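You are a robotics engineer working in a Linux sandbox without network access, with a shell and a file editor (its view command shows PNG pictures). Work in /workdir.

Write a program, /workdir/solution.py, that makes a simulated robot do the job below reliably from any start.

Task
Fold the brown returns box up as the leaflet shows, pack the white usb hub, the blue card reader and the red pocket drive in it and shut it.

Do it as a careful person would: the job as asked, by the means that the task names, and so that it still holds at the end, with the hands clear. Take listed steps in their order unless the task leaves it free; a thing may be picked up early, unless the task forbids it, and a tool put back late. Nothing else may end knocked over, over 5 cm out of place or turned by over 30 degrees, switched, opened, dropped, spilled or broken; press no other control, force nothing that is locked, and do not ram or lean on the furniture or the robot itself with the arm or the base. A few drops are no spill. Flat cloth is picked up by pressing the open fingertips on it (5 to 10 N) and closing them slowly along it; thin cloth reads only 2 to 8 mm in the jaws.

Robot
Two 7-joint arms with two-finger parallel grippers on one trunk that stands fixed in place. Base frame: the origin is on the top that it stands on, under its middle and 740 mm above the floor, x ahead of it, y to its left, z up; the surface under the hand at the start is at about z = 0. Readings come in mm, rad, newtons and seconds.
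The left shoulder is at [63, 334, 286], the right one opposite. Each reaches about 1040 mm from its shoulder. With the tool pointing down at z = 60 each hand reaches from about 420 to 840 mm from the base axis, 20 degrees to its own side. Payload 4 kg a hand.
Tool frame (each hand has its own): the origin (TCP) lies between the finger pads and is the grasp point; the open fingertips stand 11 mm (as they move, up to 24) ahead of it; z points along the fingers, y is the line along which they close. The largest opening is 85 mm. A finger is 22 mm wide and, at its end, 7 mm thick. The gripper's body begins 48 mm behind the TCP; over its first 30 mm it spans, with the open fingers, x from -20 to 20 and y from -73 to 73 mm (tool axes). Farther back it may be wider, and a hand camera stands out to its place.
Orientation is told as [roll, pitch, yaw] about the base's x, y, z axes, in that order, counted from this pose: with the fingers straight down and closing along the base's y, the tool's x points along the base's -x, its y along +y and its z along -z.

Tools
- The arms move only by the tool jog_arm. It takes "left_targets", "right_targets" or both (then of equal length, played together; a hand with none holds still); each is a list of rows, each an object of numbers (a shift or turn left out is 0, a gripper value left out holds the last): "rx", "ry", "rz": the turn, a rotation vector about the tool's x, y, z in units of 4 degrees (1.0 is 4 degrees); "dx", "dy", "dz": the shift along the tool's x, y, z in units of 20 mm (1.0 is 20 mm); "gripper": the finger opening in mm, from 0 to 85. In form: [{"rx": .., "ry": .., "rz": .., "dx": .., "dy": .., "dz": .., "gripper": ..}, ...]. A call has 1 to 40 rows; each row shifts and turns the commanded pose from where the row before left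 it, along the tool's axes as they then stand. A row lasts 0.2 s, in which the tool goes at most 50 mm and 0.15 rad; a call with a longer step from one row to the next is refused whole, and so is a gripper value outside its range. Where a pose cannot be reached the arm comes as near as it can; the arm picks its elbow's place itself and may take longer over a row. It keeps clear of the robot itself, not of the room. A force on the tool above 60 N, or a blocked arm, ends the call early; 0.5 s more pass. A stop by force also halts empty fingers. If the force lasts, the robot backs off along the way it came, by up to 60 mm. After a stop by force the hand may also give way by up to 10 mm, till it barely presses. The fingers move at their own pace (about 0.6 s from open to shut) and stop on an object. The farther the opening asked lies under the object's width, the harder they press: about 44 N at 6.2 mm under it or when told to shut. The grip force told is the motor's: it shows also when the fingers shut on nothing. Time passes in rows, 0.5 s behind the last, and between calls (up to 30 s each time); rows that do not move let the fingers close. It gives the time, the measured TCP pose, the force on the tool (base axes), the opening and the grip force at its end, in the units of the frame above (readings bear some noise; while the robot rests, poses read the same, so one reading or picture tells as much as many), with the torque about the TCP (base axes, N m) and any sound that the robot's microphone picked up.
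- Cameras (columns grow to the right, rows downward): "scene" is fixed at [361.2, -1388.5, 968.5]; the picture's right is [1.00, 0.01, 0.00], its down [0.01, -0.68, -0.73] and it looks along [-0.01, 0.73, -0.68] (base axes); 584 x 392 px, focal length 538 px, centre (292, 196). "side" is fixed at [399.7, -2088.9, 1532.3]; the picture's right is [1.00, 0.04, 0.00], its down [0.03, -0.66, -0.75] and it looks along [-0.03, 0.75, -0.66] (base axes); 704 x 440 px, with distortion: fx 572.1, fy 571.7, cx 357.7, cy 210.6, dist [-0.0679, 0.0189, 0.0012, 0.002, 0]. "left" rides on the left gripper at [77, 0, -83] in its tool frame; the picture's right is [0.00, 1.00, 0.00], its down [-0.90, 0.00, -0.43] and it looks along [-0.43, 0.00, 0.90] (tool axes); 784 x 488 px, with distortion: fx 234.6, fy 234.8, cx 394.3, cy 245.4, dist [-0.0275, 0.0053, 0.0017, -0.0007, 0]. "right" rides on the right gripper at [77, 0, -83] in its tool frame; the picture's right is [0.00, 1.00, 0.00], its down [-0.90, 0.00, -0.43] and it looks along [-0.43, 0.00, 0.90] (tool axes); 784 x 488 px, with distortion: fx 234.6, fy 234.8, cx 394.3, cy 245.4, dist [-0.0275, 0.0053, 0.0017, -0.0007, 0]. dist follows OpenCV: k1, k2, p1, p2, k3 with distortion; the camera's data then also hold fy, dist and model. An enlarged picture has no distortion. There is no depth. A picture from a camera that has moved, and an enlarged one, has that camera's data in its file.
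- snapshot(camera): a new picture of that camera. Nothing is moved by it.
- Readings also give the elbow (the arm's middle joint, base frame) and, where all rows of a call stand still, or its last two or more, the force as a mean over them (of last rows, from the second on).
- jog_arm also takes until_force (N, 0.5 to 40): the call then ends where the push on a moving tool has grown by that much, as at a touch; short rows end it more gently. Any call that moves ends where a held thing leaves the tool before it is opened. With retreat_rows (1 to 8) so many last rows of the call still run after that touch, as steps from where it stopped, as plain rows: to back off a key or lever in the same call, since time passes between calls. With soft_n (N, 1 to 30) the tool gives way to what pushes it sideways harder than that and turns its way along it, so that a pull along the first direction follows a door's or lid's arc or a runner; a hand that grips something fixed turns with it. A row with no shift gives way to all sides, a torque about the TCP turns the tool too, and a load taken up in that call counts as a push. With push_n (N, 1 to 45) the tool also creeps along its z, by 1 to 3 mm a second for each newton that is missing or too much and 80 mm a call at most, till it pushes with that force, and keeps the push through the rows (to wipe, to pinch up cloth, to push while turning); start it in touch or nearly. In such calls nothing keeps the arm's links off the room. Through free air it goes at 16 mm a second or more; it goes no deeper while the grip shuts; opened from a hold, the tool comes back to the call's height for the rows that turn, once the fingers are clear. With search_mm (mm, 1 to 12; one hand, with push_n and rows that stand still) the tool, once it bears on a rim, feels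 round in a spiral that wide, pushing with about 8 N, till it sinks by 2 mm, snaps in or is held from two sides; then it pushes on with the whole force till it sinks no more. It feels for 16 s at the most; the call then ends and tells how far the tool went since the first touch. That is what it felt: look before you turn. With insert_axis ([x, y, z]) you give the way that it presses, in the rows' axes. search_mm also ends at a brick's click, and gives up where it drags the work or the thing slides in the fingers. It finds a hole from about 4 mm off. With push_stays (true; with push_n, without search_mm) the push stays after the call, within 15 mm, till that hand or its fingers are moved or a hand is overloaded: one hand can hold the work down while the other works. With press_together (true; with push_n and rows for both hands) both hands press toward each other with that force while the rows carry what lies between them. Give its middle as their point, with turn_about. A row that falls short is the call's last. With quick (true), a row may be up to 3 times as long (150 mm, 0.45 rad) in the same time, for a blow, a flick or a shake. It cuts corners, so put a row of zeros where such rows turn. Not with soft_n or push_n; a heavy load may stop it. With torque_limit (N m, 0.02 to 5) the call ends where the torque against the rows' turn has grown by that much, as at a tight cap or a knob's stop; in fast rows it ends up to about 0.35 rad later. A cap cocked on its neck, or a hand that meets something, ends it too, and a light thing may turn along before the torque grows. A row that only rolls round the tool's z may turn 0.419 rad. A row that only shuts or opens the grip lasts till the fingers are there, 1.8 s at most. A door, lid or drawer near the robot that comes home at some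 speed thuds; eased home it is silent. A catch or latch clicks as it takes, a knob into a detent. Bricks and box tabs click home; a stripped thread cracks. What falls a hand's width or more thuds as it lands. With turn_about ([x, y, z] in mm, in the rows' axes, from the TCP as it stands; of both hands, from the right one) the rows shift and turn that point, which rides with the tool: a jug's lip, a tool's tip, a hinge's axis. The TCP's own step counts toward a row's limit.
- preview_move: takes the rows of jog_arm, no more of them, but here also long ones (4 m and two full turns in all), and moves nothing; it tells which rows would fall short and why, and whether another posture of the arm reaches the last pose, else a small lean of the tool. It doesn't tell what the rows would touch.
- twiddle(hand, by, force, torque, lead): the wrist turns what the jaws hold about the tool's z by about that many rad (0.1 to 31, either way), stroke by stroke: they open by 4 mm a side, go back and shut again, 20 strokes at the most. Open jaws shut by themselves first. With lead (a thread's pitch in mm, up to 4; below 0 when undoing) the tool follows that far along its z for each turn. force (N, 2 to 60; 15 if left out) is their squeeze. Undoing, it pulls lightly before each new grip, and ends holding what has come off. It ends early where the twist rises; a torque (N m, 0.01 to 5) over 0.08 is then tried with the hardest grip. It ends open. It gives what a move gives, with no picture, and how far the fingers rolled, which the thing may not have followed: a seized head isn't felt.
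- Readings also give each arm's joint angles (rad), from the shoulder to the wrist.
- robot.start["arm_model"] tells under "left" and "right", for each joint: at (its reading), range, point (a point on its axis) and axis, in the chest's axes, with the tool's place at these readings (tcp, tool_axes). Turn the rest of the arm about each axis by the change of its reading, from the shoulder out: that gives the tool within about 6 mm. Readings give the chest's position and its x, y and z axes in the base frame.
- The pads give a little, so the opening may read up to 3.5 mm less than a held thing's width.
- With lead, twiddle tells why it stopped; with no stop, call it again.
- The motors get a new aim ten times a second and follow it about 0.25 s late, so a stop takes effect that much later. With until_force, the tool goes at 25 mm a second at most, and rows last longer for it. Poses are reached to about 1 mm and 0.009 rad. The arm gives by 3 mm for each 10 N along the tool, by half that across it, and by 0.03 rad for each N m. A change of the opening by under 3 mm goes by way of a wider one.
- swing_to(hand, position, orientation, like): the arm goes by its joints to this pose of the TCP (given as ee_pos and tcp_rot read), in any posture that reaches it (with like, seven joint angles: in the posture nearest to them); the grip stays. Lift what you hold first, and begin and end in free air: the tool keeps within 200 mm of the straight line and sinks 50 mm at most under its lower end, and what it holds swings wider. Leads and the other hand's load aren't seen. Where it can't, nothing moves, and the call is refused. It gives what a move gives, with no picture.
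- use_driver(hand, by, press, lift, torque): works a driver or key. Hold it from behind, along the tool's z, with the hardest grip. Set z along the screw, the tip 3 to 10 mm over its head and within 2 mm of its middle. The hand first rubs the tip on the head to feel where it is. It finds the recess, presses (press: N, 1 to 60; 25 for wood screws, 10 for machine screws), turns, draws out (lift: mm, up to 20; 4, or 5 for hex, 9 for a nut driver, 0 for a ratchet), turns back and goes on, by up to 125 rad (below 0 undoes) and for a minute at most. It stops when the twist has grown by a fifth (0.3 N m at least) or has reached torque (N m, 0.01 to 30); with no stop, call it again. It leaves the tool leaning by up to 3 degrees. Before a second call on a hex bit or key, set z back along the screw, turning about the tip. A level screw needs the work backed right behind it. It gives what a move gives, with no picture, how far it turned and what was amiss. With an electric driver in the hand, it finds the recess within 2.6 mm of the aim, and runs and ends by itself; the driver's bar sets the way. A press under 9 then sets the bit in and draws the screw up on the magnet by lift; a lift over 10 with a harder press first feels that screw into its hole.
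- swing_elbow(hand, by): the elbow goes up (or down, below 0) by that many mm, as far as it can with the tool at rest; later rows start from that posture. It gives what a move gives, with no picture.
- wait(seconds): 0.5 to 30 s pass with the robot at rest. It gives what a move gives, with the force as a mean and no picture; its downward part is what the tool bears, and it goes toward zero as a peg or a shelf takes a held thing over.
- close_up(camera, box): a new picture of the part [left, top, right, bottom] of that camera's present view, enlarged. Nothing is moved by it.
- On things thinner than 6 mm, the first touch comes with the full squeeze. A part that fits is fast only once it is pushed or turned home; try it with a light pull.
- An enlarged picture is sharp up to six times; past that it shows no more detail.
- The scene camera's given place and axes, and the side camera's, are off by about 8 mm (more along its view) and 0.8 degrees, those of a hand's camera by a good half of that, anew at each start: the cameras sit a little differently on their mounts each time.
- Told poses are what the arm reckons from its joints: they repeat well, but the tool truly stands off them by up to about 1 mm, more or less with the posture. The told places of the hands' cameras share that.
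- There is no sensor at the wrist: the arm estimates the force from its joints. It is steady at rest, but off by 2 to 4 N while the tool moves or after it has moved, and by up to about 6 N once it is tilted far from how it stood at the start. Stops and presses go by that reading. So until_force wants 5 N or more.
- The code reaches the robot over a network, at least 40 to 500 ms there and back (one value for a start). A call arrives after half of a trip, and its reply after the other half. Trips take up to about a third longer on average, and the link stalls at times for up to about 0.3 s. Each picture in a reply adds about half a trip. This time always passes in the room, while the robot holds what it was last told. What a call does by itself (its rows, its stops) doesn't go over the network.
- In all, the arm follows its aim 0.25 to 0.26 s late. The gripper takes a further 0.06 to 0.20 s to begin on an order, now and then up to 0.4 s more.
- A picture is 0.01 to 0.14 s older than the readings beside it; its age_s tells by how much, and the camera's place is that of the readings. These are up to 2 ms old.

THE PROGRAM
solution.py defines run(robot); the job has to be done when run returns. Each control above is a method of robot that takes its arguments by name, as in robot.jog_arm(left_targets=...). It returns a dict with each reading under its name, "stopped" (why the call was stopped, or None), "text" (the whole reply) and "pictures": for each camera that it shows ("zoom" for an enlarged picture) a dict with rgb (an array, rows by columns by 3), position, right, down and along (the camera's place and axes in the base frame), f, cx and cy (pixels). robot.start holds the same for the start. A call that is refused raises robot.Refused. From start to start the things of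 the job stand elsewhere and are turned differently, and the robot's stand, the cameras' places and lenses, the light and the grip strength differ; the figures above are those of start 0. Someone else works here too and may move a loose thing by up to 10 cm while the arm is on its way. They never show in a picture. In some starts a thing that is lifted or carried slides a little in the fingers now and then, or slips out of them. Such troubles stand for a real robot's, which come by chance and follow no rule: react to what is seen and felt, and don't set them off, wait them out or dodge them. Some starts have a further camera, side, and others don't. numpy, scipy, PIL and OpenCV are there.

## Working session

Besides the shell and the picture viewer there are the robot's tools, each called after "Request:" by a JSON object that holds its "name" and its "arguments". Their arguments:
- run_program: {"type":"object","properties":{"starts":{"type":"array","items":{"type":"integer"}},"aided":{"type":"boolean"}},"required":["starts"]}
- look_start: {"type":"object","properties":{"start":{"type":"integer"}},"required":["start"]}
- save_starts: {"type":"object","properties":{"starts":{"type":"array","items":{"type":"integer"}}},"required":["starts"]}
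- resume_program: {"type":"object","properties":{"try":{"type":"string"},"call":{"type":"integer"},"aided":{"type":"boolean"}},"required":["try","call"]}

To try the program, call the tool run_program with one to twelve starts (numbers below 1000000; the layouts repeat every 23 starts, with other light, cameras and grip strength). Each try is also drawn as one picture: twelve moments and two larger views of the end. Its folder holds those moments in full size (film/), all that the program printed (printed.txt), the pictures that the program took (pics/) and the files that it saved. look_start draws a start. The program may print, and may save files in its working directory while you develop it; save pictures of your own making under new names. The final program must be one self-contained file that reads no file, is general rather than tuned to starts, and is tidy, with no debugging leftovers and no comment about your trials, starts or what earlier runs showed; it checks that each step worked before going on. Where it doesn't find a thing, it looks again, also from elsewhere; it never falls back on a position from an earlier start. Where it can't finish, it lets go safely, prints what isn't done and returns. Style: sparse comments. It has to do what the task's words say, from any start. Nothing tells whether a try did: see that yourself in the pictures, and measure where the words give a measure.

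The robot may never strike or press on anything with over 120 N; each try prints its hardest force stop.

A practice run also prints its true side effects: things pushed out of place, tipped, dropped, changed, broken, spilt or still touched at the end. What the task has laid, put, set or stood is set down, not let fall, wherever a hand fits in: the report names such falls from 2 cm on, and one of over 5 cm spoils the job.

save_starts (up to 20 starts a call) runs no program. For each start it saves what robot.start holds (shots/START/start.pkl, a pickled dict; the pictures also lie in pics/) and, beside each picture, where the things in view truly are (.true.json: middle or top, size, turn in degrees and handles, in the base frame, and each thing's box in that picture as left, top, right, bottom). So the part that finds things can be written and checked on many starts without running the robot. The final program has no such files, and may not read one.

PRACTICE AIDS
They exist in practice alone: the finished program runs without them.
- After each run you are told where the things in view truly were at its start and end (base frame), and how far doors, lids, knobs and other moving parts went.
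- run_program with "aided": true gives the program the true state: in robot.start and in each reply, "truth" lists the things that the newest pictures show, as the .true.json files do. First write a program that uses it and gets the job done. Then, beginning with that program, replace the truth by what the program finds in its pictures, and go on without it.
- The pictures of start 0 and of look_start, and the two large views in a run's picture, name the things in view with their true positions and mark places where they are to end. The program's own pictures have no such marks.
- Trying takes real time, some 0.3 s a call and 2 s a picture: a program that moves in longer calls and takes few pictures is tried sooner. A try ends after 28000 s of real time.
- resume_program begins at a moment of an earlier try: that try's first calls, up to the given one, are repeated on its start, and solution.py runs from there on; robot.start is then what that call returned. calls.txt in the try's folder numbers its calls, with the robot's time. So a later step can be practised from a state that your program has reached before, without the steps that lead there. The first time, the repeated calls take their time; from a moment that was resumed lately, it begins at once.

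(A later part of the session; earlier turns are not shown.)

```bash
cd /workdir && cat src/a_geom.py src/b_arm.py src/c_blank.py
```

```text
import re
from contextlib import suppress
from functools import partial
from itertools import product

import cv2
import numpy as np
from scipy.sparse import coo_matrix
from scipy.sparse.csgraph import dijkstra
from scipy.spatial import cKDTree
from scipy.spatial.transform import Rotation as Rot

HANDS = ('left', 'right')
EX, EY, EZ = np.eye(3)
TOOL_DOWN = np.diag([-1., 1., -1.])


class Failed(Exception):
    pass


def unit(v):
    v = np.asarray(v, float)
    return v / np.linalg.norm(v, axis=-1, keepdims=True)


def rigid(R, p):
    T = np.eye(4)
    T[:3, :3], T[:3, 3] = R, p
    return T


def shift(x=0., y=0., z=0.):
    return rigid(np.eye(3), (x, y, z))


def turn(axis, deg, about=(0., 0., 0.)):
    R = cv2.Rodrigues(unit(axis) * np.radians(deg))[0]
    return rigid(R, about - R @ np.asarray(about, float))


def flat(x, y, yaw):
    return shift(x, y) @ turn(EZ, yaw)


def raised(T, height):
    return shift(z=height) @ T


def yaw_of(T):
    return np.degrees(np.arctan2(T[1, 0], T[0, 0]))


def apply(T, P):
    return np.asarray(P, float) @ T[:3, :3].T + T[:3, 3]


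def inv(T):
    return rigid(T[:3, :3].T, -T[:3, :3].T @ T[:3, 3])


def tool(p, z, x):
    z = unit(z)
    x = unit(np.asarray(x, float) - z * (z @ np.asarray(x, float)))
    return rigid(np.stack([x, np.cross(z, x), z], 1), p)


def apart(A, B):
    return np.linalg.norm(B[:3, 3] - A[:3, 3]), Rot.from_matrix(A[:3, :3].T @ B[:3, :3]).magnitude()


def between(A, B, n):
    spin = Rot.from_matrix(A[:3, :3].T @ B[:3, :3]).as_rotvec()
    return [rigid(A[:3, :3] @ cv2.Rodrigues(spin * t)[0], A[:3, 3] + (B[:3, 3] - A[:3, 3]) * t)
            for t in np.arange(1, n + 1) / n]


def tip(opening):
    """How far the fingertips stand ahead of the TCP."""
    return np.sqrt(57.5 ** 2 - (37 - (85.4 - opening) / 2) ** 2) - 33.3


def segment_distance(P, a, b):
    a, d = np.asarray(a, float), np.subtract(b, a)
    t = np.clip((P - a) @ d / (d @ d), 0, 1)
    return np.linalg.norm(P - a - t[..., None] * d, axis=-1)


def block_distance(P, frame, low, high):
    local = apply(inv(frame), P)
    return np.linalg.norm(local - np.clip(local, low, high), axis=-1)


def sphere_gap(A, r, B, s):
    """Least gap between each set of balls A (..., k, 3) and the balls B (n, 3)."""
    far = np.sum(A * A, -1)[..., None] + np.sum(B * B, -1) - 2 * A @ B.T
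    return (np.sqrt(np.maximum(far, 0)) - r[:, None] - s).min((-1, -2))


def other(hand):
    return HANDS[hand == 'left']


def hand_spheres(opening):
    """Rows of x, y, z, radius in the tool frame."""
    half, ahead = opening / 2, tip(opening)
    balls = [(0, 0, -70, 30), (0, 0, -110, 43), (0, 0, -150, 45), (0, 0, -195, 47), (0, 0, -240, 47),
             (85, 0, -97, 22), (55, 0, -108, 14), (-45, 0, -105, 30), (56, -24, -168, 26), (56, 24, -168, 26)]
    for s in (-1, 1):
        balls += [(0, s * (half + 4), ahead - 13, 12), (0, s * (half + 12), ahead - 40, 19),
                  (0, s * (34 + .22 * opening), -48, 23)]
    return np.array(balls, float)


def placed_spheres(poses, opening):
    balls = hand_spheres(opening)
    return balls[:, :3] @ poses[..., :3, :3].swapaxes(-1, -2) + poses[..., None, :3, 3], balls[:, 3]


class Arm:
    LINKS = [(1, 3, t, 50) for t in (0, .17, .34, .5, .67, .84, 1)] + \
            [(3, 5, t, 47) for t in (.2, .4, .6, .8, 1)] + [(0, 1, t, 48) for t in (-1.1, -.6, 0, .5)]

    def __init__(self, model, chest):
        self.at = np.array(model['at'])
        self.low, self.high = np.array(model['range']).T
        self.points = np.array(model['point'] + [model['tcp']]) + chest
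        self.axes = unit(model['axis'])
        self.tool_axes = Rot.from_matrix(np.array(model['tool_axes']).T).as_matrix()
        self.skew = np.array([np.cross(np.eye(3), a) for a in self.axes])
        self.skew2 = self.skew @ self.skew
        self.base = self.points[0] * (1, 1, 0)

    def forward(self, q):
        d = (q - self.at)[..., None, None]
        E = np.eye(3) + np.sin(d) * self.skew + (1 - np.cos(d)) * self.skew2
        P, A, R = np.empty((len(q), 8, 3)), np.empty((len(q), 7, 3)), np.eye(3)
        P[:, 0] = self.points[0]
        for i in range(7):
            A[:, i] = R @ self.axes[i]
            R = R @ E[:, i]
            P[:, i + 1] = P[:, i] + R @ (self.points[i + 1] - self.points[i])
        return P, A, R @ self.tool_axes

    def inverse(self, q, T, steps):
        """Least joint motion to the poses T, as the arm's own control does it; the last joint is left free."""
        q, miss, live = q.copy(), np.zeros(len(q)), np.arange(len(q))
        low, high = np.append(self.low[:6] + .08, -99), np.append(self.high[:6] - .08, 99)
        for _ in range(steps):
            P, A, R = self.forward(q[live])
            e = np.hstack([(T[live, :3, 3] - P[:, 7]) / 300,
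                           Rot.from_matrix(T[live, :3, :3] @ R.transpose(0, 2, 1)).as_rotvec()])
            miss[live] = np.linalg.norm(e, axis=1)
            go = miss[live] > 3e-3
            live, P, A, e = live[go], P[go], A[go], e[go]
            if not len(live):
                break
            e /= np.maximum(1, miss[live] / .6)[:, None]
            J = np.concatenate([np.cross(A, P[:, 7:] - P[:, :7]) / 300, A], 2)
            dq = J @ np.linalg.solve(J.transpose(0, 2, 1) @ J + 2e-3 * np.eye(6), e[..., None])
            q[live] = np.clip(q[live] + dq[..., 0], low, high)
        return q, miss

    def seed(self, T, swivel):
        wrist = T[:, :3, 3] - 310 * T[:, :3, 2] - self.base
        sense = self.axes[0, 2]
        q = np.tile([0, .6, 0, 1.4, 0, 1.1, 0], (len(T), 1))
        q[:, 0] = sense * (np.arctan2(wrist[:, 1], wrist[:, 0]) + swivel * .7)
        q[:, 2], q[:, 4] = -sense * swivel, sense * swivel * .5
        for _ in range(2):
            _, A, R = self.forward(q)
            x, want = R[:, :, 0], T[:, :3, 0]
            q[:, 6] += np.arctan2(np.sum(np.cross(x, want) * A[:, 6], 1), np.sum(x * want, 1))
        return q

    def follow(self, paths, swivel=0., start=None):
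        """Joint angles along paths (n, steps, 4, 4), and the room that each leaves to the joints' ends."""
        q = self.seed(paths[:, 0], swivel) if start is None else np.tile(start, (len(paths), 1))
        Q, alive = np.zeros(paths.shape[:2] + (7,)), np.ones(len(paths), bool)
        for i in range(paths.shape[1]):
            if alive.any():
                q[alive], miss = self.inverse(q[alive], paths[alive, i], 8 if i else 25)
                alive[alive] = miss < .01
            Q[:, i] = q
        if start is None:
            Q[..., 6] -= np.round((Q[..., 6].max(1) + Q[..., 6].min(1)) / (4 * np.pi))[:, None] * 2 * np.pi
        room = np.minimum(Q - self.low - (0, 0, 0, .25, 0, 0, 0), self.high - Q).min((1, 2))
        return Q, np.where(alive, room, -9)

    def spheres(self, q, opening):
        """Centres (..., k, 3) and radii (k) of the balls that stand for the hand and the arm."""
        P, _, R = self.forward(q.reshape(-1, 7))
        balls = hand_spheres(opening)
        hand = P[:, 7:] + balls[:, :3] @ R.transpose(0, 2, 1)
        links = np.stack([P[:, a] + t * (P[:, b] - P[:, a]) for a, b, t, _ in self.LINKS], 1)
        centres = np.concatenate([hand, links], 1)
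        return centres.reshape(q.shape[:-1] + (-1, 3)), np.append(balls[:, 3], [l[3] for l in self.LINKS])


MAST = [((0, 0, 0), (0, 0, 50), 52), ((-100, 0, 85), (50, 0, 85), 42), ((0, 0, 100), (-130, 0, 700), 30),
        ((-110, -30, 730), (-110, 30, 730), 65)]


def leaflet_distance(P, frame):
    x, y, z = np.moveaxis(apply(inv(frame), P), -1, 0)
    across = np.stack([y, z], -1)
    side = np.minimum(segment_distance(across, (-97, 0), (60, 265)), segment_distance(across, (97, 0), (60, 265)))
    side = np.where((y < 97) & (z < (y + 97) * 1.69), 0, side)
    return np.hypot(np.maximum(np.abs(x) - 210, 0), side)


BOARD = 3.


def mirrored(points, s):
    return [(s * x, y) for x, y in points]


def symmetric(half):
    return half + mirrored(half[::-1], -1)


def make_panels():
    """name: parent, a point of the crease, the way outward, outline; all in the flat blank."""
    panels = {
        'base': (None, (0, 0), (0, 1), symmetric([(96.5, -81.5), (96.5, 81.5)])),
        'front': ('base', (0, -81.5), (0, -1), symmetric([(96.5, -81.5), (96.5, -134.5)])),
        'rim': ('front', (0, -134.5), (0, -1), symmetric([(96.5, -134.5), (96.5, -141.2)])),
        'inner': ('rim', (0, -141.2), (0, -1), symmetric([(94, -141.2), (91.5, -193.2)])),
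        'back': ('base', (0, 81.5), (0, 1), symmetric([(96.5, 81.5), (96.5, 134.6)])),
        'lid': ('back', (0, 134.6), (0, 1), symmetric([(92, 134.6), (92, 287.8)])),
        'flap': ('lid', (0, 287.8), (0, 1), symmetric([(87, 287.8), (76, 331.6)]))}
    for s in (-1, 1):
        panels['side', s] = ('base', (s * 96.5, 0), (s, 0),
                             mirrored([(96.5, -78), (150, -78), (150, 78), (96.5, 78)], s))
        panels['wing', s] = ('lid', (s * 92, 227), (s, 0),
                             mirrored([(92, 141), (100, 143), (110, 150), (119, 160), (128, 175), (137, 192), (137, 265),
                                       (92, 282.5)], s))
        for e in (-1, 1):
            panels['ear', s, e] = (('side', s), (s * 123, e * 78), (0, e),
                                   mirrored([(100, e * 78), (149, e * 78), (147.7, e * 119), (138.5, e * 138),
                                             (100.3, e * 138)], s))
    return panels


PANELS = make_panels()
FLAT = dict.fromkeys(PANELS, 0.)


def crease_turn(name, deg):
    _, point, out, _ = PANELS[name]
    return turn(np.cross((*out, 0), EZ), deg, (*point, BOARD / 2))


def panel_frame(name, folds):
    """Takes points of the flat blank to where that panel's points are with these folds."""
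    if name == 'base':
        return np.eye(4)
    return panel_frame(PANELS[name][0], folds) @ crease_turn(name, folds.get(name, 0.))


def panel_gap(C, r, names, box, folds, fingers=False):
    """Least gap between a hand's balls (..., k, 3) and the panels; the fingers count only if asked for."""
    counted = r > (0 if fingers else 20)
    gap = np.full(C.shape[:-2], 99.)
    for name in names:
        outline = np.array(PANELS[name][3])
        distance = block_distance(C[..., counted, :], box @ panel_frame(name, folds),
                                  np.append(outline.min(0), 0), np.append(outline.max(0), BOARD))
        gap = np.minimum(gap, (distance - r[counted]).min(-1) + (-10 if fingers else 15))
    return gap


def outline_points(folds):
    """Points along the edges of all panels."""
    points = []
    for name, (*_, outline) in PANELS.items():
        for a, b in zip(outline, outline[1:] + outline[:1]):
            edge = np.linspace((*a, 0), (*b, 0), 1 + int(np.hypot(*np.subtract(a, b)) / 45), endpoint=False)
            points.append(apply(panel_frame(name, folds), edge))
    return np.concatenate(points)


# length, width, height, and the item's place in the box
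ITEMS = {'red pocket drive': (85, 50, 16, (-39, -6)), 'blue card reader': (70, 42, 17, (45, -6)),
         'white usb hub': (95, 32, 18, (0, 50))}


def footprint(name):
    length, width, *_ = ITEMS[name]
    return np.array([(x * length, y * width, 0) for x in (-.5, -.25, 0, .25, .5) for y in (-.5, 0, .5)])
```

```bash
cd /workdir && cat src/d_cell.py
```

```text
SAFE = 25
NOWHERE = np.zeros((0, 3))


class Cell:
    """The robot, with what is known of the room around it."""

    def __init__(self, robot):
        self.robot = robot
        self.state = dict(robot.start)
        self.arms = {h: Arm(robot.start['arm_model'][h], robot.start['chest position']) for h in HANDS}
        self.aim = {h: self.pose(h) for h in HANDS}
        self.asked = dict.fromkeys(HANDS, 85)
        self.table = self.wall = self.leaflet = self.box = None
        self.folds, self.items = dict(FLAT), {}
        self.clicks = 0

    def note(self, reply):
        self.state.update(reply)
        self.clicks += reply['text'].count('click')
        return reply

    def pose(self, hand):
        R = Rot.from_euler('xyz', self.state[hand + '_tcp_rot']).as_matrix() @ TOOL_DOWN
        return rigid(R, self.state[hand + '_ee_pos'])

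    def joints(self, hand):
        return np.array(self.state[hand + '_joint angles'])

    def force(self, hand):
        return np.array(self.state[hand + '_ft_force'])

    def opening(self, hand):
        return self.state[hand + '_opening']

    def rows(self, hand, way):
        rows = []
        for a, b in zip([self.aim[hand]] + way, way):
            d = inv(a) @ b
            values = [*d[:3, 3] / 20, *np.degrees(Rot.from_matrix(d[:3, :3]).as_rotvec()) / 4]
            rows.append(dict(zip(('dx', 'dy', 'dz', 'rx', 'ry', 'rz'), map(float, values))))
        return rows

    def attempt(self, hand, way, opening=None, pace=(30, .12), holding=False, **options):
        """Takes the hand through the poses; tells why it stopped early, if it did."""
        way, steps, grips = list(way), [], []
        for i, (a, b) in enumerate(zip([self.aim[hand]] + way, way)):
            length, angle = apart(a, b)
            part = between(a, b, max(1, int(np.ceil(max(length / pace[0], angle / pace[1])))))
            steps += part
            grips += [None if opening is None else float(np.resize(opening, len(way))[i])] * len(part)
        while steps:
            rows = self.rows(hand, steps[:40])
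            for row, grip in zip(rows, grips):
                if grip is not None and grip != self.asked[hand] or grip is not None and row is rows[0]:
                    row['gripper'] = self.asked[hand] = grip
            reply = self.note(self.robot.jog_arm(**{hand + '_targets': rows}, **options))
            stopped = reply['stopped'] or ('out of reach' if 'out of reach' in reply['text'] else None)
            self.aim[hand] = self.pose(hand) if stopped or 'push_n' in options else steps[len(rows) - 1]
            if stopped and (holding or 'left the tool' not in stopped):
                return stopped
            if stopped:
                done = max(0, int(re.search(r'row (\d+)', stopped + ' row 2').group(1)) - 1)
                return self.attempt(hand, steps[done:], None if opening is None else grips[done:], pace, **options)
            steps, grips = steps[40:], grips[40:]

    def move(self, hand, way, *args, **options):
        stopped = self.attempt(hand, way, *args, **options)
        if stopped:
            raise Failed('the %s hand was stopped: %s' % (hand, stopped[:80]))

    def grip(self, hand, opening):
        if opening != self.asked[hand]:
            self.move(hand, [self.aim[hand]], opening)
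        return self.opening(hand)

    def wait(self, seconds):
        self.note(self.robot.wait(seconds=float(seconds)))

    def touch(self, hand, T, beyond=6):
        """Comes down onto what lies under the pose; tells how much higher than expected it is."""
        self.move(hand, [raised(T, 25), raised(T, 5)])
        if not self.attempt(hand, [raised(T, -beyond)], pace=(1.5, .1), until_force=5):
            raise Failed('nothing felt under the %s hand' % hand)
        return self.pose(hand)[2, 3] - T[2, 3]

    def press(self, hand, force, stays=True):
        down = self.aim[hand][:3, :3].T @ -EZ
        return self.attempt(hand, [self.aim[hand]] * 8, push_n=force, push_stays=stays, insert_axis=down.tolist())

    def leave(self, hand, height=45):
        T = raised(self.pose(hand), height)
        self.move(hand, [T, T @ shift(z=-55)])

    def swing(self, hand, T, q):
        turned = Rot.from_matrix(T[:3, :3] @ TOOL_DOWN).as_euler('xyz')
        try:
            reply = self.note(self.robot.swing_to(hand=hand, position=T[:3, 3].tolist(), orientation=turned.tolist(),
                                                  like=q.tolist()))
        except self.robot.Refused:
            P, _, R = self.arms[hand].forward(np.linspace(self.joints(hand), q, 9)[1:-1])
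            return self.move(hand, [rigid(r, p) for r, p in zip(R, P[:, 7])] + [T])
        self.aim[hand] = self.pose(hand) if reply['stopped'] else T
        if reply['stopped']:
            raise Failed('the %s arm was stopped on its way' % hand)

    def room_gap(self, hand, C, r):
        """Least gap between an arm's balls and the table, the wall, the leaflet and the robot's own stand."""
        C, r = C[..., :-4, :], r[:-4]
        own = self.arms[hand].base
        gaps = [segment_distance(C, a, b) - r - size for a, b, size in MAST]
        gaps += [segment_distance(C[..., :16, :], own, own + 290 * EZ) - r[:16] - 60, (C[..., 2] - r + 15)[..., r > 20]]
        if self.wall is not None:
            gaps.append(self.wall[1] - C[..., :2] @ self.wall[0] - r)
        if self.leaflet is not None:
            gaps.append(leaflet_distance(C, self.leaflet) - r)
        return np.min([gap.min(-1) for gap in gaps], 0)

    def mutual(self, hand, Q, opening, other_q=None, other_opening=None):
        if other_q is None:
            other_q, other_opening = self.joints(other(hand)), self.opening(other(hand))
        return sphere_gap(*self.arms[hand].spheres(Q, opening), *self.arms[other(hand)].spheres(other_q, other_opening))

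    def free_space(self, hand, Q):
        """Least gap between the arm at the joint angles Q and everything else."""
        C, r = self.arms[hand].spheres(Q, self.opening(hand))
        gaps = [self.room_gap(hand, C, r), self.mutual(hand, Q, self.opening(hand)) - 8, (C[..., :16, 2] - r[:16]).min(-1) - 25]
        if self.box is not None:
            gaps.append(panel_gap(C[..., :16, :], r[:16], PANELS, self.box, self.folds, fingers=True))
        return np.min(gaps, 0)

    def rate(self, hand, ways, opening, panels=(), swivels=(0, -.6, .6)):
        """Joint angles and margin in mm for each way, once for each place of the elbow."""
        paths = np.concatenate([ways] * len(swivels))
        Q, room = self.arms[hand].follow(paths, np.repeat(swivels, len(ways)))
        margin = np.minimum(room * 150, 35)
        good = margin > 0
        if good.any():
            C, r = self.arms[hand].spheres(Q[good], opening)
            gap = np.minimum(self.room_gap(hand, C, r), panel_gap(C[..., :16, :], r[:16], panels, self.box, self.folds))
            margin[good] = np.minimum(margin[good], gap.min(1))
        return Q, margin - np.repeat(np.abs(swivels), len(ways)) * 3

    def can_swing(self, hand, a, b):
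        """Whether the way by the joints from a to b is free, or at least nowhere tighter than at its ends."""
        length = np.abs(b - a)[:6].max() + np.abs(b - a)[6] / 4
        t = np.linspace(0, 1, 4 + int(length / .07))
        Q = a + (b - a) * t[:, None]
        tcp = self.arms[hand].forward(Q)[0][:, 7]
        if tcp[:, 2].min() < min(tcp[0, 2], tcp[-1, 2]) - 35 or segment_distance(tcp, tcp[0], tcp[-1] + 1e-3).max() > 150:
            return False
        gap = self.free_space(hand, Q)
        needed = np.minimum(SAFE, np.minimum(gap[0] + 40 * length * t, gap[-1] + 40 * length * (1 - t)))
        return bool((gap > needed - 3).all())

    def route(self, hand, a, b):
        """Postures between a and b, from two trees that grow toward each other; None if none are found."""
        if self.can_swing(hand, a, b):
            return []
        arm, rng = self.arms[hand], np.random.default_rng(1)
        trees = [[[a]], [[b]]]
        for i in range(900):
            mine, theirs = trees[i % 2], trees[1 - i % 2]
            branch = mine[rng.integers(len(mine)) * (rng.random() < .7)]
            q = branch[-1] + ((b, a)[i % 2] - branch[-1]) * rng.uniform(0, .7, 7) * rng.integers(2)
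            q = q + rng.normal(0, rng.uniform(0, .1 + i / 2500), 7)
            P, _, R = arm.forward(q[None])
            Q, room = arm.follow(rigid(R[0], P[0, 7] + EZ * rng.uniform(0, 200))[None, None], start=q)
            q = Q[0, 0]
            if room[0] < .08 or self.free_space(hand, Q[0])[0] < SAFE + 10 or not self.can_swing(hand, branch[-1], q):
                continue
            mine.append(branch + [q])
            for rest in sorted(theirs, key=lambda r: np.abs(r[-1] - q).max() + len(r) / 3)[:3]:
                if self.can_swing(hand, q, rest[-1]):
                    way = (mine[-1] + rest[::-1])[::-1 if i % 2 else 1]
                    for k in range(len(way) - 2, 0, -1):
                        if self.can_swing(hand, way[k - 1], way[k + 1]):
                            del way[k]
                    return way[1:-1]

    def travel(self, hand, T, q, alone=False):
        """Goes to the pose T in the posture q by a free way, for which the other arm may have to draw back."""
        vias = self.route(hand, self.joints(hand), q)
        if vias is None and not alone:
            self.make_way(other(hand), np.linspace(self.joints(hand), q, 8), 150, alone=True)
            vias = self.route(hand, self.joints(hand), q)
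        if vias is None or self.mutual(hand, q, self.opening(hand)) < 5:
            raise Failed('no free way for the %s hand' % hand)
        for via in vias:
            P, _, R = self.arms[hand].forward(via[None])
            self.swing(hand, rigid(R[0], P[0, 7]), via)
        self.swing(hand, T, q)

    def make_way(self, hand, postures, wanted=50, points=NOWHERE, alone=False):
        """Takes the hand to a near place that is clear of these postures of the other arm, and of these points."""
        arm, here = self.arms[hand], self.pose(hand)
        D, s = self.arms[other(hand)].spheres(np.array(postures), 85)
        D, s = np.vstack([D.reshape(-1, 3), points]), np.append(np.tile(s, len(postures)), np.zeros(len(points)))
        if sphere_gap(*arm.spheres(self.joints(hand), 85), D, s) > wanted * .6:
            return
        upright = tool(here[:3, 3], -EZ, here[:3, 0] + here[:3, 2] * 1e-3)
        goals = [turn(EZ, angle, arm.base) @ shift(*unit(here[:3, 3] * (1, 1, 0) - arm.base) * out + EZ * z) @ T
                 for angle in range(-90, 91, 15) for out in (-250, -120, 0, 120) for z in (40, 160, 280) for T in (here, upright)]
        Q, room = arm.follow(np.array([between(here, T, 4) for T in goals]), start=self.joints(hand))
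        Q = Q[:, -1]
        gap = np.minimum(sphere_gap(*arm.spheres(Q, 85), D, s), wanted)
        safe = np.minimum(self.free_space(hand, Q), room * 200)
        merit = np.where(safe > 15, gap + np.minimum(safe, 45) - 10 * np.abs(Q - self.joints(hand)).max(1), -1e3)
        order = np.argsort(-merit)
        if merit.max() < -999:
            raise Failed('the %s hand cannot make way' % hand)
        best = next((i for i in order[merit[order] > merit.max() - (60 if alone else 20)]
                     if self.can_swing(hand, self.joints(hand), Q[i])), order[0])
        self.travel(hand, goals[best], Q[best], alone)

    def travel_both(self, goals):
        first = max(HANDS, key=lambda h: self.mutual(h, goals[h][1], self.opening(h)))
        self.make_way(other(first), [goals[first][1]], 30)
        self.travel(first, *goals[first])
        self.travel(other(first), *goals[other(first)])
        if apart(self.aim[first], goals[first][0])[0] > 1:
            self.travel(first, *goals[first], alone=True)

    def choose(self, ways, opening, panels=(), costs=0., hands=HANDS):
        """The best of the ways for one hand: its merit, the hand, the way's number and the joint angles along it."""
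        best = None
        for hand in hands:
            Q, margin = self.rate(hand, ways, opening, panels)
            merit = margin - 2 * np.abs(Q[:, 0] - self.joints(hand)).max(1) - np.resize(costs, len(Q))
            merit -= np.clip(30 - self.mutual(hand, Q[:, 0], opening), 0, 60) / 5
            for i in np.nonzero(margin > 3)[0][np.argsort(-merit[margin > 3])][:8]:
                stand = self.arms[other(hand)].base
                C, r = self.arms[hand].spheres(Q[i], opening)
                free = (segment_distance(C, stand, stand + 290 * EZ) - r).min() > 75
                if free and (best is None or merit[i] > best[0]):
                    best = merit[i], hand, i % len(ways), Q[i]
        return best

    def begin(self, hand, T, Q, opening, points=NOWHERE):
        """Clears the way Q of the other arm and goes to its first pose T."""
        self.make_way(other(hand), Q, points=points)
        self.grip(hand, opening)
        self.travel(hand, T, Q[0])
```

```bash
cd /workdir && cat src/e_folds.py
```

```text
def leaning(tilt, azimuth, spin=0):
    """Tool axes with the body leaning toward the azimuth; with no spin, the camera is on its upper side."""
    return turn(EZ, azimuth) @ turn(EY, tilt) @ rigid(TOOL_DOWN, (0, 0, 0)) @ turn(EZ, spin)


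def touching(point, axes, toward, opening=0):
    """Pose in which the part of the fingertips that is farthest in the given direction lies at the point."""
    d = axes[:3, :3].T @ toward
    corner = np.where(np.abs(d[:2]) > .02, np.sign(d[:2]), 0) * (11, opening / 2 + 7)
    return shift(*point) @ axes @ shift(-corner[0], -corner[1], -tip(opening))


def crease_frame(name, along):
    """On the crease of the flat panel: x outward, z up."""
    _, point, out, _ = PANELS[name]
    place = np.where(out, point, along)
    return shift(*place, BOARD / 2) @ turn(EZ, np.degrees(np.arctan2(out[1], out[0])))


def presses(points):
    """Ways for shut fingers onto these points of the flat blank, and what speaks against each."""
    choices = [(0, 0, s) for s in range(0, 360, 90)] + [(t, a, 0) for t in (15, 30, 45) for a in range(0, 360, 30)] + \
              [(30, a, 180) for a in range(0, 360, 30)]
    poses = [touching((*point, BOARD), leaning(*choice), -EZ) for choice in choices for point in points]
    return [[raised(T, 45) @ shift(z=-55), T] for T in poses], [c[0] / 3 + i for c in choices for i in range(len(points))]


def wall_grips(alongs, leans):
    """Ways onto the double front wall, and what speaks against each."""
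    poses = [shift(along, -78.2, 54) @ turn(EY, lean) @ leaning(0, 0, spin) @ shift(z=8 + .25 * abs(lean))
             for along in alongs for lean in leans for spin in (0, 180)]
    return [[T @ shift(z=-75), T] for T in poses], [abs(T[0, 3]) / 15 for T in poses]


class Scoop:
    """Poses, in a crease's frame, that raise a flat panel: one finger lifts its edge by friction, the other gets
    under it and pushes it round."""
    OPENING, LIFT = 40, 9.

    def __init__(self, length, spin, first, lean=15, outside=10):
        self.length, self.spin, self.first, self.lean, self.outside = length, spin, first, lean, outside
        self.half = self.OPENING / 2 + 3.5
        self.lifted = np.degrees(self.LIFT / length)
        self.roll = np.degrees((self.LIFT - 1.5) / (2 * self.half))

    def pose(self, angle, radius, finger, depth, yaw=0., roll=0., lean=0.):
        point = apply(turn(-EY, angle), (radius, 0, -BOARD / 2)) + EY * finger * self.first * self.half
        return shift(*point) @ turn(EY, lean) @ turn(EX, roll * self.first) @ turn(EZ, yaw * self.first) @ \
            shift(11, -finger * self.first * self.half, tip(self.OPENING) - depth) @ leaning(0, 0, self.spin)

    def at_edge(self, inset):
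        return self.pose(0, self.length - inset, 1, 0, 5)

    def lift(self, inset):
        radius = self.length - inset
        way = [self.pose(self.lifted * t, radius, 1, 0, 5, self.roll * max(0, t * 1.2 - .2)) for t in (.17, .6, 1)]
        return way + [self.pose(self.lifted, radius, 1, 0, 0, self.roll),
                      self.pose(self.lifted, radius, -1, self.LIFT - 1.5, -4, self.roll)]

    def push(self, angle, inset=0.):
        t = np.clip((angle - self.lifted) / 25, 0, 1)
        depth = np.interp(angle, (45, 70), (self.LIFT - 1.5, 13))
        if angle + self.lean >= 90:
            return self.pose(angle, self.length - depth, -1, 0, lean=self.lean)
        radius = self.length - inset * np.interp(angle, (25, 55), (1, 0))
        return self.pose(angle, radius, -1, depth, -4 * (1 - t), self.roll * (1 - t), self.lean * t)

    def angle(self, T):
        """How far the panel is round while the hand pushes it in this pose."""
        x, _, z = min((apply(T, (c, 0, tip(self.OPENING))) for c in (-11, 11)), key=lambda p: p[0])
        return np.degrees(np.arctan2(z, x) + BOARD / 2 / np.hypot(x, z))

    def outline(self, last):
        way = [self.at_edge(-self.outside), self.lift(0)[-1]] + [self.push(a) for a in (40, (40 + last) / 2, last)]
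        return [raised(way[0], 110)] + way + [raised(way[-1], 90)]


class Fold:
    """A step that one hand does while the other holds the box; its poses are in the box's frame."""
    opening, hold_opening, force, costs, panels = Scoop.OPENING, 0, 30, 0., ()

    def prepare(self, folds, variants, holds):
        """Keeps the holds that leave room for the panels and for the working hand."""
        self.folds, self.variants = dict(folds), variants
        self.ways = np.array([self.outline(v) for v in variants])
        self.costs = np.resize(self.costs, len(variants))
        holds, costs = map(np.array, holds)
        (A, r), (B, s) = placed_spheres(self.ways, self.opening), placed_spheres(holds, self.hold_opening)
        pairs = np.array([np.minimum(sphere_gap(B[:, -1], s, a.reshape(-1, 3), np.resize(r, a.size // 3)),
                                     sphere_gap(B[:, 0], s, a[[0, -1]].reshape(-1, 3), np.tile(r, 2))) for a in A])
        pairs = np.minimum(pairs - 8, panel_gap(B, s, PANELS, np.eye(4), folds).min(1))
        keep = pairs.max(0) > 3
        self.holds, self.hold_costs, self.pairs = holds[keep], costs[keep], pairs[:, keep]

    def take_hold(self, job, hand, way):
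        job.pin(hand, way[-1], self.force)

    def let_go(self, job, hand):
        job.leave(hand)

    def done(self, folds):
        return folds[self.name] >= self.least


class EdgeFold(Fold):
    """Bends a panel well past its angle, since the crease springs back."""

    def __init__(self, name, folds):
        self.name = name
        kind, s = (name, 0) if name == 'flap' else name
        self.length, alongs, self.last, self.most, self.pause, self.least, rest, points = {
            'side': (53.5, (20, -10), 145, 150, 20, 82, 88, [(-s * 30, y) for y in (30, 60, -30)]),
            'wing': (45, (229,), 153, 168, 10, 89, 92, [(-s * 40, 220), (-s * 60, 220), (-s * 30, 160), (-s * 30, 265)]),
            'flap': (43.8, (0, 30, -30), 120, 135, 2, 58, 68, [(0, 200), (0, 170), (40, 190), (-40, 190)])}[kind]
        self.result = {name: rest, **{('ear', s, e): -20 for e in (-1, 1) if kind == 'side'}}
        self.prepare(folds, [(crease_frame(name, along), Scoop(self.length, spin, first))
                             for along in alongs for spin in (0, 180) for first in (1, -1)], presses(points))

    def outline(self, variant):
        frame, scoop = variant
        return [frame @ T for T in scoop.outline(self.last)]

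    def perform(self, job, hand, variant):
        crease, scoop = variant
        now, held = job.folds[self.name], job.pose(other(hand))[:2, 3]
        if now > self.least - 20:
            self.last = min(self.most, self.last + (self.result[self.name] - now) / .6)
        aim = min(self.last, 135)
        frame = job.scoop(hand, job.box @ crease, scoop, now, aim)
        while aim < self.last + 25:
            dragged = shift(*job.pose(other(hand))[:2, 3] - held, frame[2, 3] - BOARD / 2) @ job.box @ crease
            lack = self.last - scoop.angle(inv(dragged) @ job.pose(hand))
            job.trace('angle', hand, self.last - lack, aim)
            if lack < 2:
                break
            aim += min(1.3 * lack, 14)
            job.move(hand, [frame @ scoop.push(aim)], pace=(2, .05))
        job.wait(self.pause)
        job.trace('waited', hand)
        job.move(hand, [frame @ scoop.push(a) for a in np.linspace(aim, self.result[self.name] - 10, 6)], pace=(8, .1))
        job.leave(hand)


class EarFold(Fold):
    opening, force, costs, last, least = 45, 18, (0, 4, 4), 145, 70

    def __init__(self, name, folds):
        self.name, self.result = name, {name: 85}
        _, s, e = name
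        self.prepare(folds, [(spin, slant) for spin in (1, -1) for slant in (0, 15, -15)],
                     presses([(-s * 40, -e * 30), (0, 108), (0, 170), (0, 240), (0, -108), (0, -165)]))

    def way(self, variant, folds, angles):
        (spin, slant), (_, s, e) = variant, self.name
        grip = turn(EZ, slant, (s * 131, e * 122, 0)) @ tool((s * (131 + tip(3)), e * 122, BOARD / 2), -s * EX, spin * EY)
        side = min(folds['side', s], 88)
        return [panel_frame(self.name, {('side', s): side, self.name: a}) @ grip for a in angles]

    def outline(self, variant):
        way = self.way(variant, self.folds, (-20, 30, 70, 105, self.last, 90))
        return [way[0] @ shift(z=-80)] + way + [way[-1] @ shift(z=-80)]

    def perform(self, job, hand, variant):
        angles = [*np.linspace(job.folds[self.name], self.last, 30), *range(self.last - 5, 84, -5)]
        way = [job.box @ T for T in self.way(variant, job.folds, angles)]
        job.move(hand, [way[0] @ shift(z=-40), way[0]], pace=(15, .1))
        job.clasp(hand, BOARD)
        job.move(hand, way[1:30], pace=(15, .1))
        job.trace('bent', hand)
        job.wait(6)
        job.move(hand, way[30:], pace=(15, .1))
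        job.grip(hand, 25)
        job.move(hand, [way[-1] @ shift(z=-80)])


class FrontRaise(Fold):
    name, least, result = 'front', 30, {'front': 45, 'rim': 15, 'inner': 5}
    top = shift(0, 3) @ crease_frame('inner', 0)

    def __init__(self, folds):
        self.prepare(folds, [Scoop(55.2, spin, first, 5) for spin in (0, 180) for first in (1, -1)],
                     presses([(0, 20), (0, 0), (0, 35)]))

    def raising(self, scoop, wall):
        P = self.top[:3, 3]
        return shift(*apply(crease_turn('front', wall), P) - P) @ self.top @ scoop.push(wall + 45)

    def outline(self, scoop):
        way = [self.top @ T for T in scoop.outline(45)[:4]] + [self.raising(scoop, a) for a in (45, 85, 20)]
        return way + [raised(way[-1], 70)]

    def perform(self, job, hand, scoop):
        job.scoop(hand, job.box @ self.top, scoop, 0, 45)
        job.move(hand, [job.box @ self.raising(scoop, a) for a in range(5, 86, 5)], pace=(7, .1))
        job.trace('up', hand)
        job.move(hand, [job.box @ self.raising(scoop, a) for a in range(80, 19, -10)], pace=(12, .1))
        job.leave(hand)


class FrontRoll(Fold):
    name, opening, force, last, result = 'rim', 0, 24, 155, {'front': 52, 'rim': 57, 'inner': 30}

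    def __init__(self, folds):
        self.prepare(folds, [0, 180], presses([(0, 150), (0, 108), (0, 200), (0, 250)]))

    def rolling(self, spin, roll, front=90):
        rim = min(.8 * roll, 90)
        wall = panel_frame('inner', {'front': front, 'rim': rim, 'inner': roll - rim})
        axes = turn(-EX, np.interp(roll, (90, 160), (-5, 12))) @ leaning(0, -90, spin)
        gap = 11 * abs(axes[:3, 0] @ wall[:3, 2])
        P = apply(wall, (0, -141.2 - np.interp(roll, (45, 90, 180), (34, 39, 44)), -gap))
        return shift(*P) @ axes @ shift(z=-tip(self.opening))

    def creasing(self, spin, roll):
        """Close to the two creases, where a push bends the outer one and spares the inner one."""
        wall = panel_frame('inner', {'front': 90, 'rim': .85 * roll, 'inner': .15 * roll})
        axes = turn(-EX, np.interp(roll, (50, 110), (-5, 24))) @ leaning(0, -90, spin)
        return touching(apply(wall, (0, -151.2, 0)), axes, wall[:3, 2])

    def outline(self, spin):
        way = [shift(0, -45) @ self.rolling(spin, 15, 30), self.rolling(spin, 15, 30)]
        way += [self.creasing(spin, 45), self.creasing(spin, 110), self.rolling(spin, self.last)]
        return [raised(way[0], 70)] + way + [shift(0, 15, 100) @ way[-1]]

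    def perform(self, job, hand, spin):
        job.move(hand, [job.box @ T for T in self.outline(spin)[1:3]])
        job.move(hand, [job.box @ self.rolling(spin, *a) for a in np.linspace((15, 30), (28, 90), 8)], pace=(7, .1))
        job.move(hand, [job.box @ self.creasing(spin, 28)], pace=(5, .1))
        for roll in (45, 60, 75, 90, 100, 110, 110):
            give = job.aim[hand][:3, 3] - job.pose(hand)[:3, 3]
            job.move(hand, [shift(*give) @ job.box @ self.creasing(spin, roll)], pace=(2, .04))
            if job.force(hand)[2] > 32:
                break
        job.trace('creased', hand)
        job.wait(6)
        job.move(hand, [job.box @ self.rolling(spin, a) for a in range(115, self.last + 1, 5)], pace=(4, .1))
        job.trace('rolled', hand)
        job.wait(3)
        job.move(hand, [job.box @ shift(0, 15, z) @ self.rolling(spin, self.last) for z in (10, 100)], pace=(12, .1))

    def done(self, folds):
        return folds['rim'] + folds['inner'] > 70


class FrontPinch(Fold):
    name, opening, force, result = 'inner', 85, 24, {'front': 90, 'rim': 82, 'inner': 98}
    # the outer fingertip's y and z, the opening, the lean
    RAISE = [(-140, 36, 85, 30), (-115, 36, 85, 30), (-98, 45, 85, 30), (-82, 48, 85, 35)]
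    CLOSE = [(-82, 48, width, 35) for width in (74, 63, 52, 40)]
    DOWN = [(-82, 42, 40, 18), (-82, 38, 40, 0), (-82, 29, 35, 0), (-82, 20, 29, 0), (-82, 9, 26, 0)]
    SHUT = [(-85, 13, 28, -7), (-85, 13, 20, -5), (-84, 13, 14, -2), (-83, 13, 0, 0), (-83, 13, 0, 3), (-83, 13, 0, 0)]

    def __init__(self, folds):
        self.prepare(folds, [0, 180], presses([(0, 150), (0, 200), (0, 250)]))

    def astride(self, spin, y, z, opening, lean):
        width = max(opening, 9)
        return shift(0, y, z) @ turn(EX, lean) @ shift(0, width / 2, tip(width)) @ leaning(0, 0, spin)

    def outline(self, spin):
        way = [self.astride(spin, *step) for step in (self.RAISE[0], self.RAISE[-1], self.DOWN[1], self.SHUT[0])]
        return [raised(way[0], 80)] + way + [raised(way[-1], 110)]

    def perform(self, job, hand, spin):
        clicks = job.clicks
        for steps, pace in (self.RAISE[:1], 20), (self.RAISE, 6), (self.CLOSE, 5), (self.DOWN, 4), (self.SHUT, 4):
            job.move(hand, [job.box @ self.astride(spin, *s) for s in steps], [s[2] for s in steps], pace=(pace, .04))
            job.trace('pinch', hand)
        job.wait(2)
        width = job.opening(hand)
        job.trace('pinched', hand)
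        job.grip(hand, min(85, width + 18))
        job.move(hand, [job.box @ self.astride(spin, -83, 70, 0, 0)], pace=(12, .1))
        if width < 14 and job.clicks == clicks:
            job.grip(hand, 0)
            job.touch(hand, job.box @ touching((0, -77, 56), leaning(0, 0, spin), -EZ))
            job.press(hand, 15, stays=False)
            job.trace('seated', hand)
        job.move(hand, [job.box @ self.outline(spin)[-1]])

    def done(self, folds):
        return folds['front'] > 84 and folds['rim'] + folds['inner'] > 170


class LidRaise(Fold):
    name, hold_opening, result = 'back', 30, {'back': 45, 'lid': 17}

    def __init__(self, folds):
        self.prepare(folds, [(crease_frame('back', along), Scoop(207.8, spin, first, outside=32))
                             for along in (0, 45, -45) for spin in (0, 180) for first in (1, -1)],
                     wall_grips((0, 45, -45), (0, 25, -25, 45, -45)))

    def pushing(self, variant, lid):
        frame, scoop = variant
        return raised(frame, 53.1) @ Scoop(153.2, scoop.spin, scoop.first).push(90 + lid)

    def outline(self, variant):
        frame, scoop = variant
        way = [frame @ T for T in scoop.outline(90)[:-1]] + [self.pushing(variant, 30)]
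        return way + [shift(0, 45, 70) @ frame @ scoop.push(50)]

    def take_hold(self, job, hand, way):
        job.move(hand, way[1:])
        job.clasp(hand, 9.5)

    def let_go(self, job, hand):
        job.grip(hand, self.hold_opening)
        job.move(hand, [job.aim[hand] @ shift(z=-85)])

    def perform(self, job, hand, variant):
        crease, scoop = variant
        job.scoop(hand, job.box @ crease, scoop, 0, 50, preload=4)
        way = [crease @ scoop.push(a, 2) for a in range(53, 91, 3)] + [self.pushing(variant, a) for a in range(3, 31, 3)]
        job.move(hand, [job.box @ T for T in way], pace=(10, .05))
        job.trace('up', hand)
        job.wait(10)
        job.move(hand, [job.box @ T for T in way[::-2] + [shift(0, 45, z) @ way[0] for z in (0, 70)]], pace=(20, .1))

    def done(self, folds):
        return folds['back'] + folds['lid'] > 50


class LidShut(Fold):
    """One hand pushes the lid down; the other first keeps the box from sliding, then guides the flap in."""
    name, result = 'lid', {'back': 88, 'lid': 93, 'flap': 86}

    def __init__(self, folds):
        stops = [touching((0, -84, 35), turn(EY, roll) @ leaning(tilt, -90, spin), EY)
                 for tilt in (22, 32) for roll in (0, 20, -20) for spin in (0, 180)]
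        self.prepare(folds, [(spin, lean) for spin in (0, 180) for lean in (10, 25)],
                     ([[shift(0, -25, 70) @ T, shift(0, 26, 35) @ T, T] for T in stops], np.zeros(len(stops))))

    def pushing(self, variant, total):
        spin, lean = variant
        lid = np.interp(total, (0, 76, 124, 200), (0, 22, 34, 110))
        frame = panel_frame('lid', {'back': total - lid, 'lid': lid})
        axes = leaning(np.interp(total, (60, 170), (lean + 10, lean - 5)), 90, spin)
        radius = np.interp(total, (90, 125, 135, 157), (128, 110, 110, 70))
        return touching(apply(frame, (0, 134.6 + radius, 0)), axes, frame[:3, 2], self.opening)

    def outline(self, variant):
        way = [self.pushing(variant, total) for total in (45, 90, 124, 150, 180)]
        return [raised(way[0], 70)] + way + [raised(way[-1], 90)]

    def take_hold(self, job, hand, way):
        job.move(hand, [shift(*job.box[:3, 1] * -20) @ way[-1], way[-1]], pace=(10, .1))

    def perform(self, job, hand, variant):
        guide, stop = other(hand), job.aim[other(hand)]

        def lead(places, pace):
            job.move(guide, [shift(*job.box[:3, :3] @ (0, y + 84, z - 35)) @ stop for y, z in places], pace=(pace, .1))
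            job.trace(places[-1], guide)

        job.move(hand, [job.box @ self.pushing(variant, a) for a in np.linspace(45, 158, 30)], pace=(12, .05))
        job.trace('hooked', hand)
        lead([(-112, 45), (-112, 80)], 10)
        lead([(-85, 79), (-72, 77), (-60, 74)], 4)
        job.press(hand, 10)
        job.trace('pressed', hand)
        lead([(-58, 69), (-54, 69)], 2)
        lead([(-95, 72)], 5)
        job.aim[hand] = job.pose(hand)
        for _ in range(3):
            job.press(hand, 12)
            job.trace('shut', hand)
        job.wait(5)
        job.move(hand, [raised(job.aim[hand], 90)], pace=(8, .1))

    def done(self, folds):
        return folds['back'] + folds['lid'] > 177


def leaflet_steps():
    makers = [partial(EdgeFold, ('side', s)) for s in (1, -1)]
    makers += [partial(EarFold, ('ear', s, e)) for e in (-1, 1) for s in (1, -1)]
    makers += [FrontRaise, FrontRoll, FrontPinch]
    makers += [partial(EdgeFold, name) for name in (('wing', 1), ('wing', -1), 'flap')] + [LidRaise, LidShut]
    folds, steps = dict(FLAT), []
    for make in makers:
        steps.append(make(folds))
        folds.update(steps[-1].result)
    return steps
```

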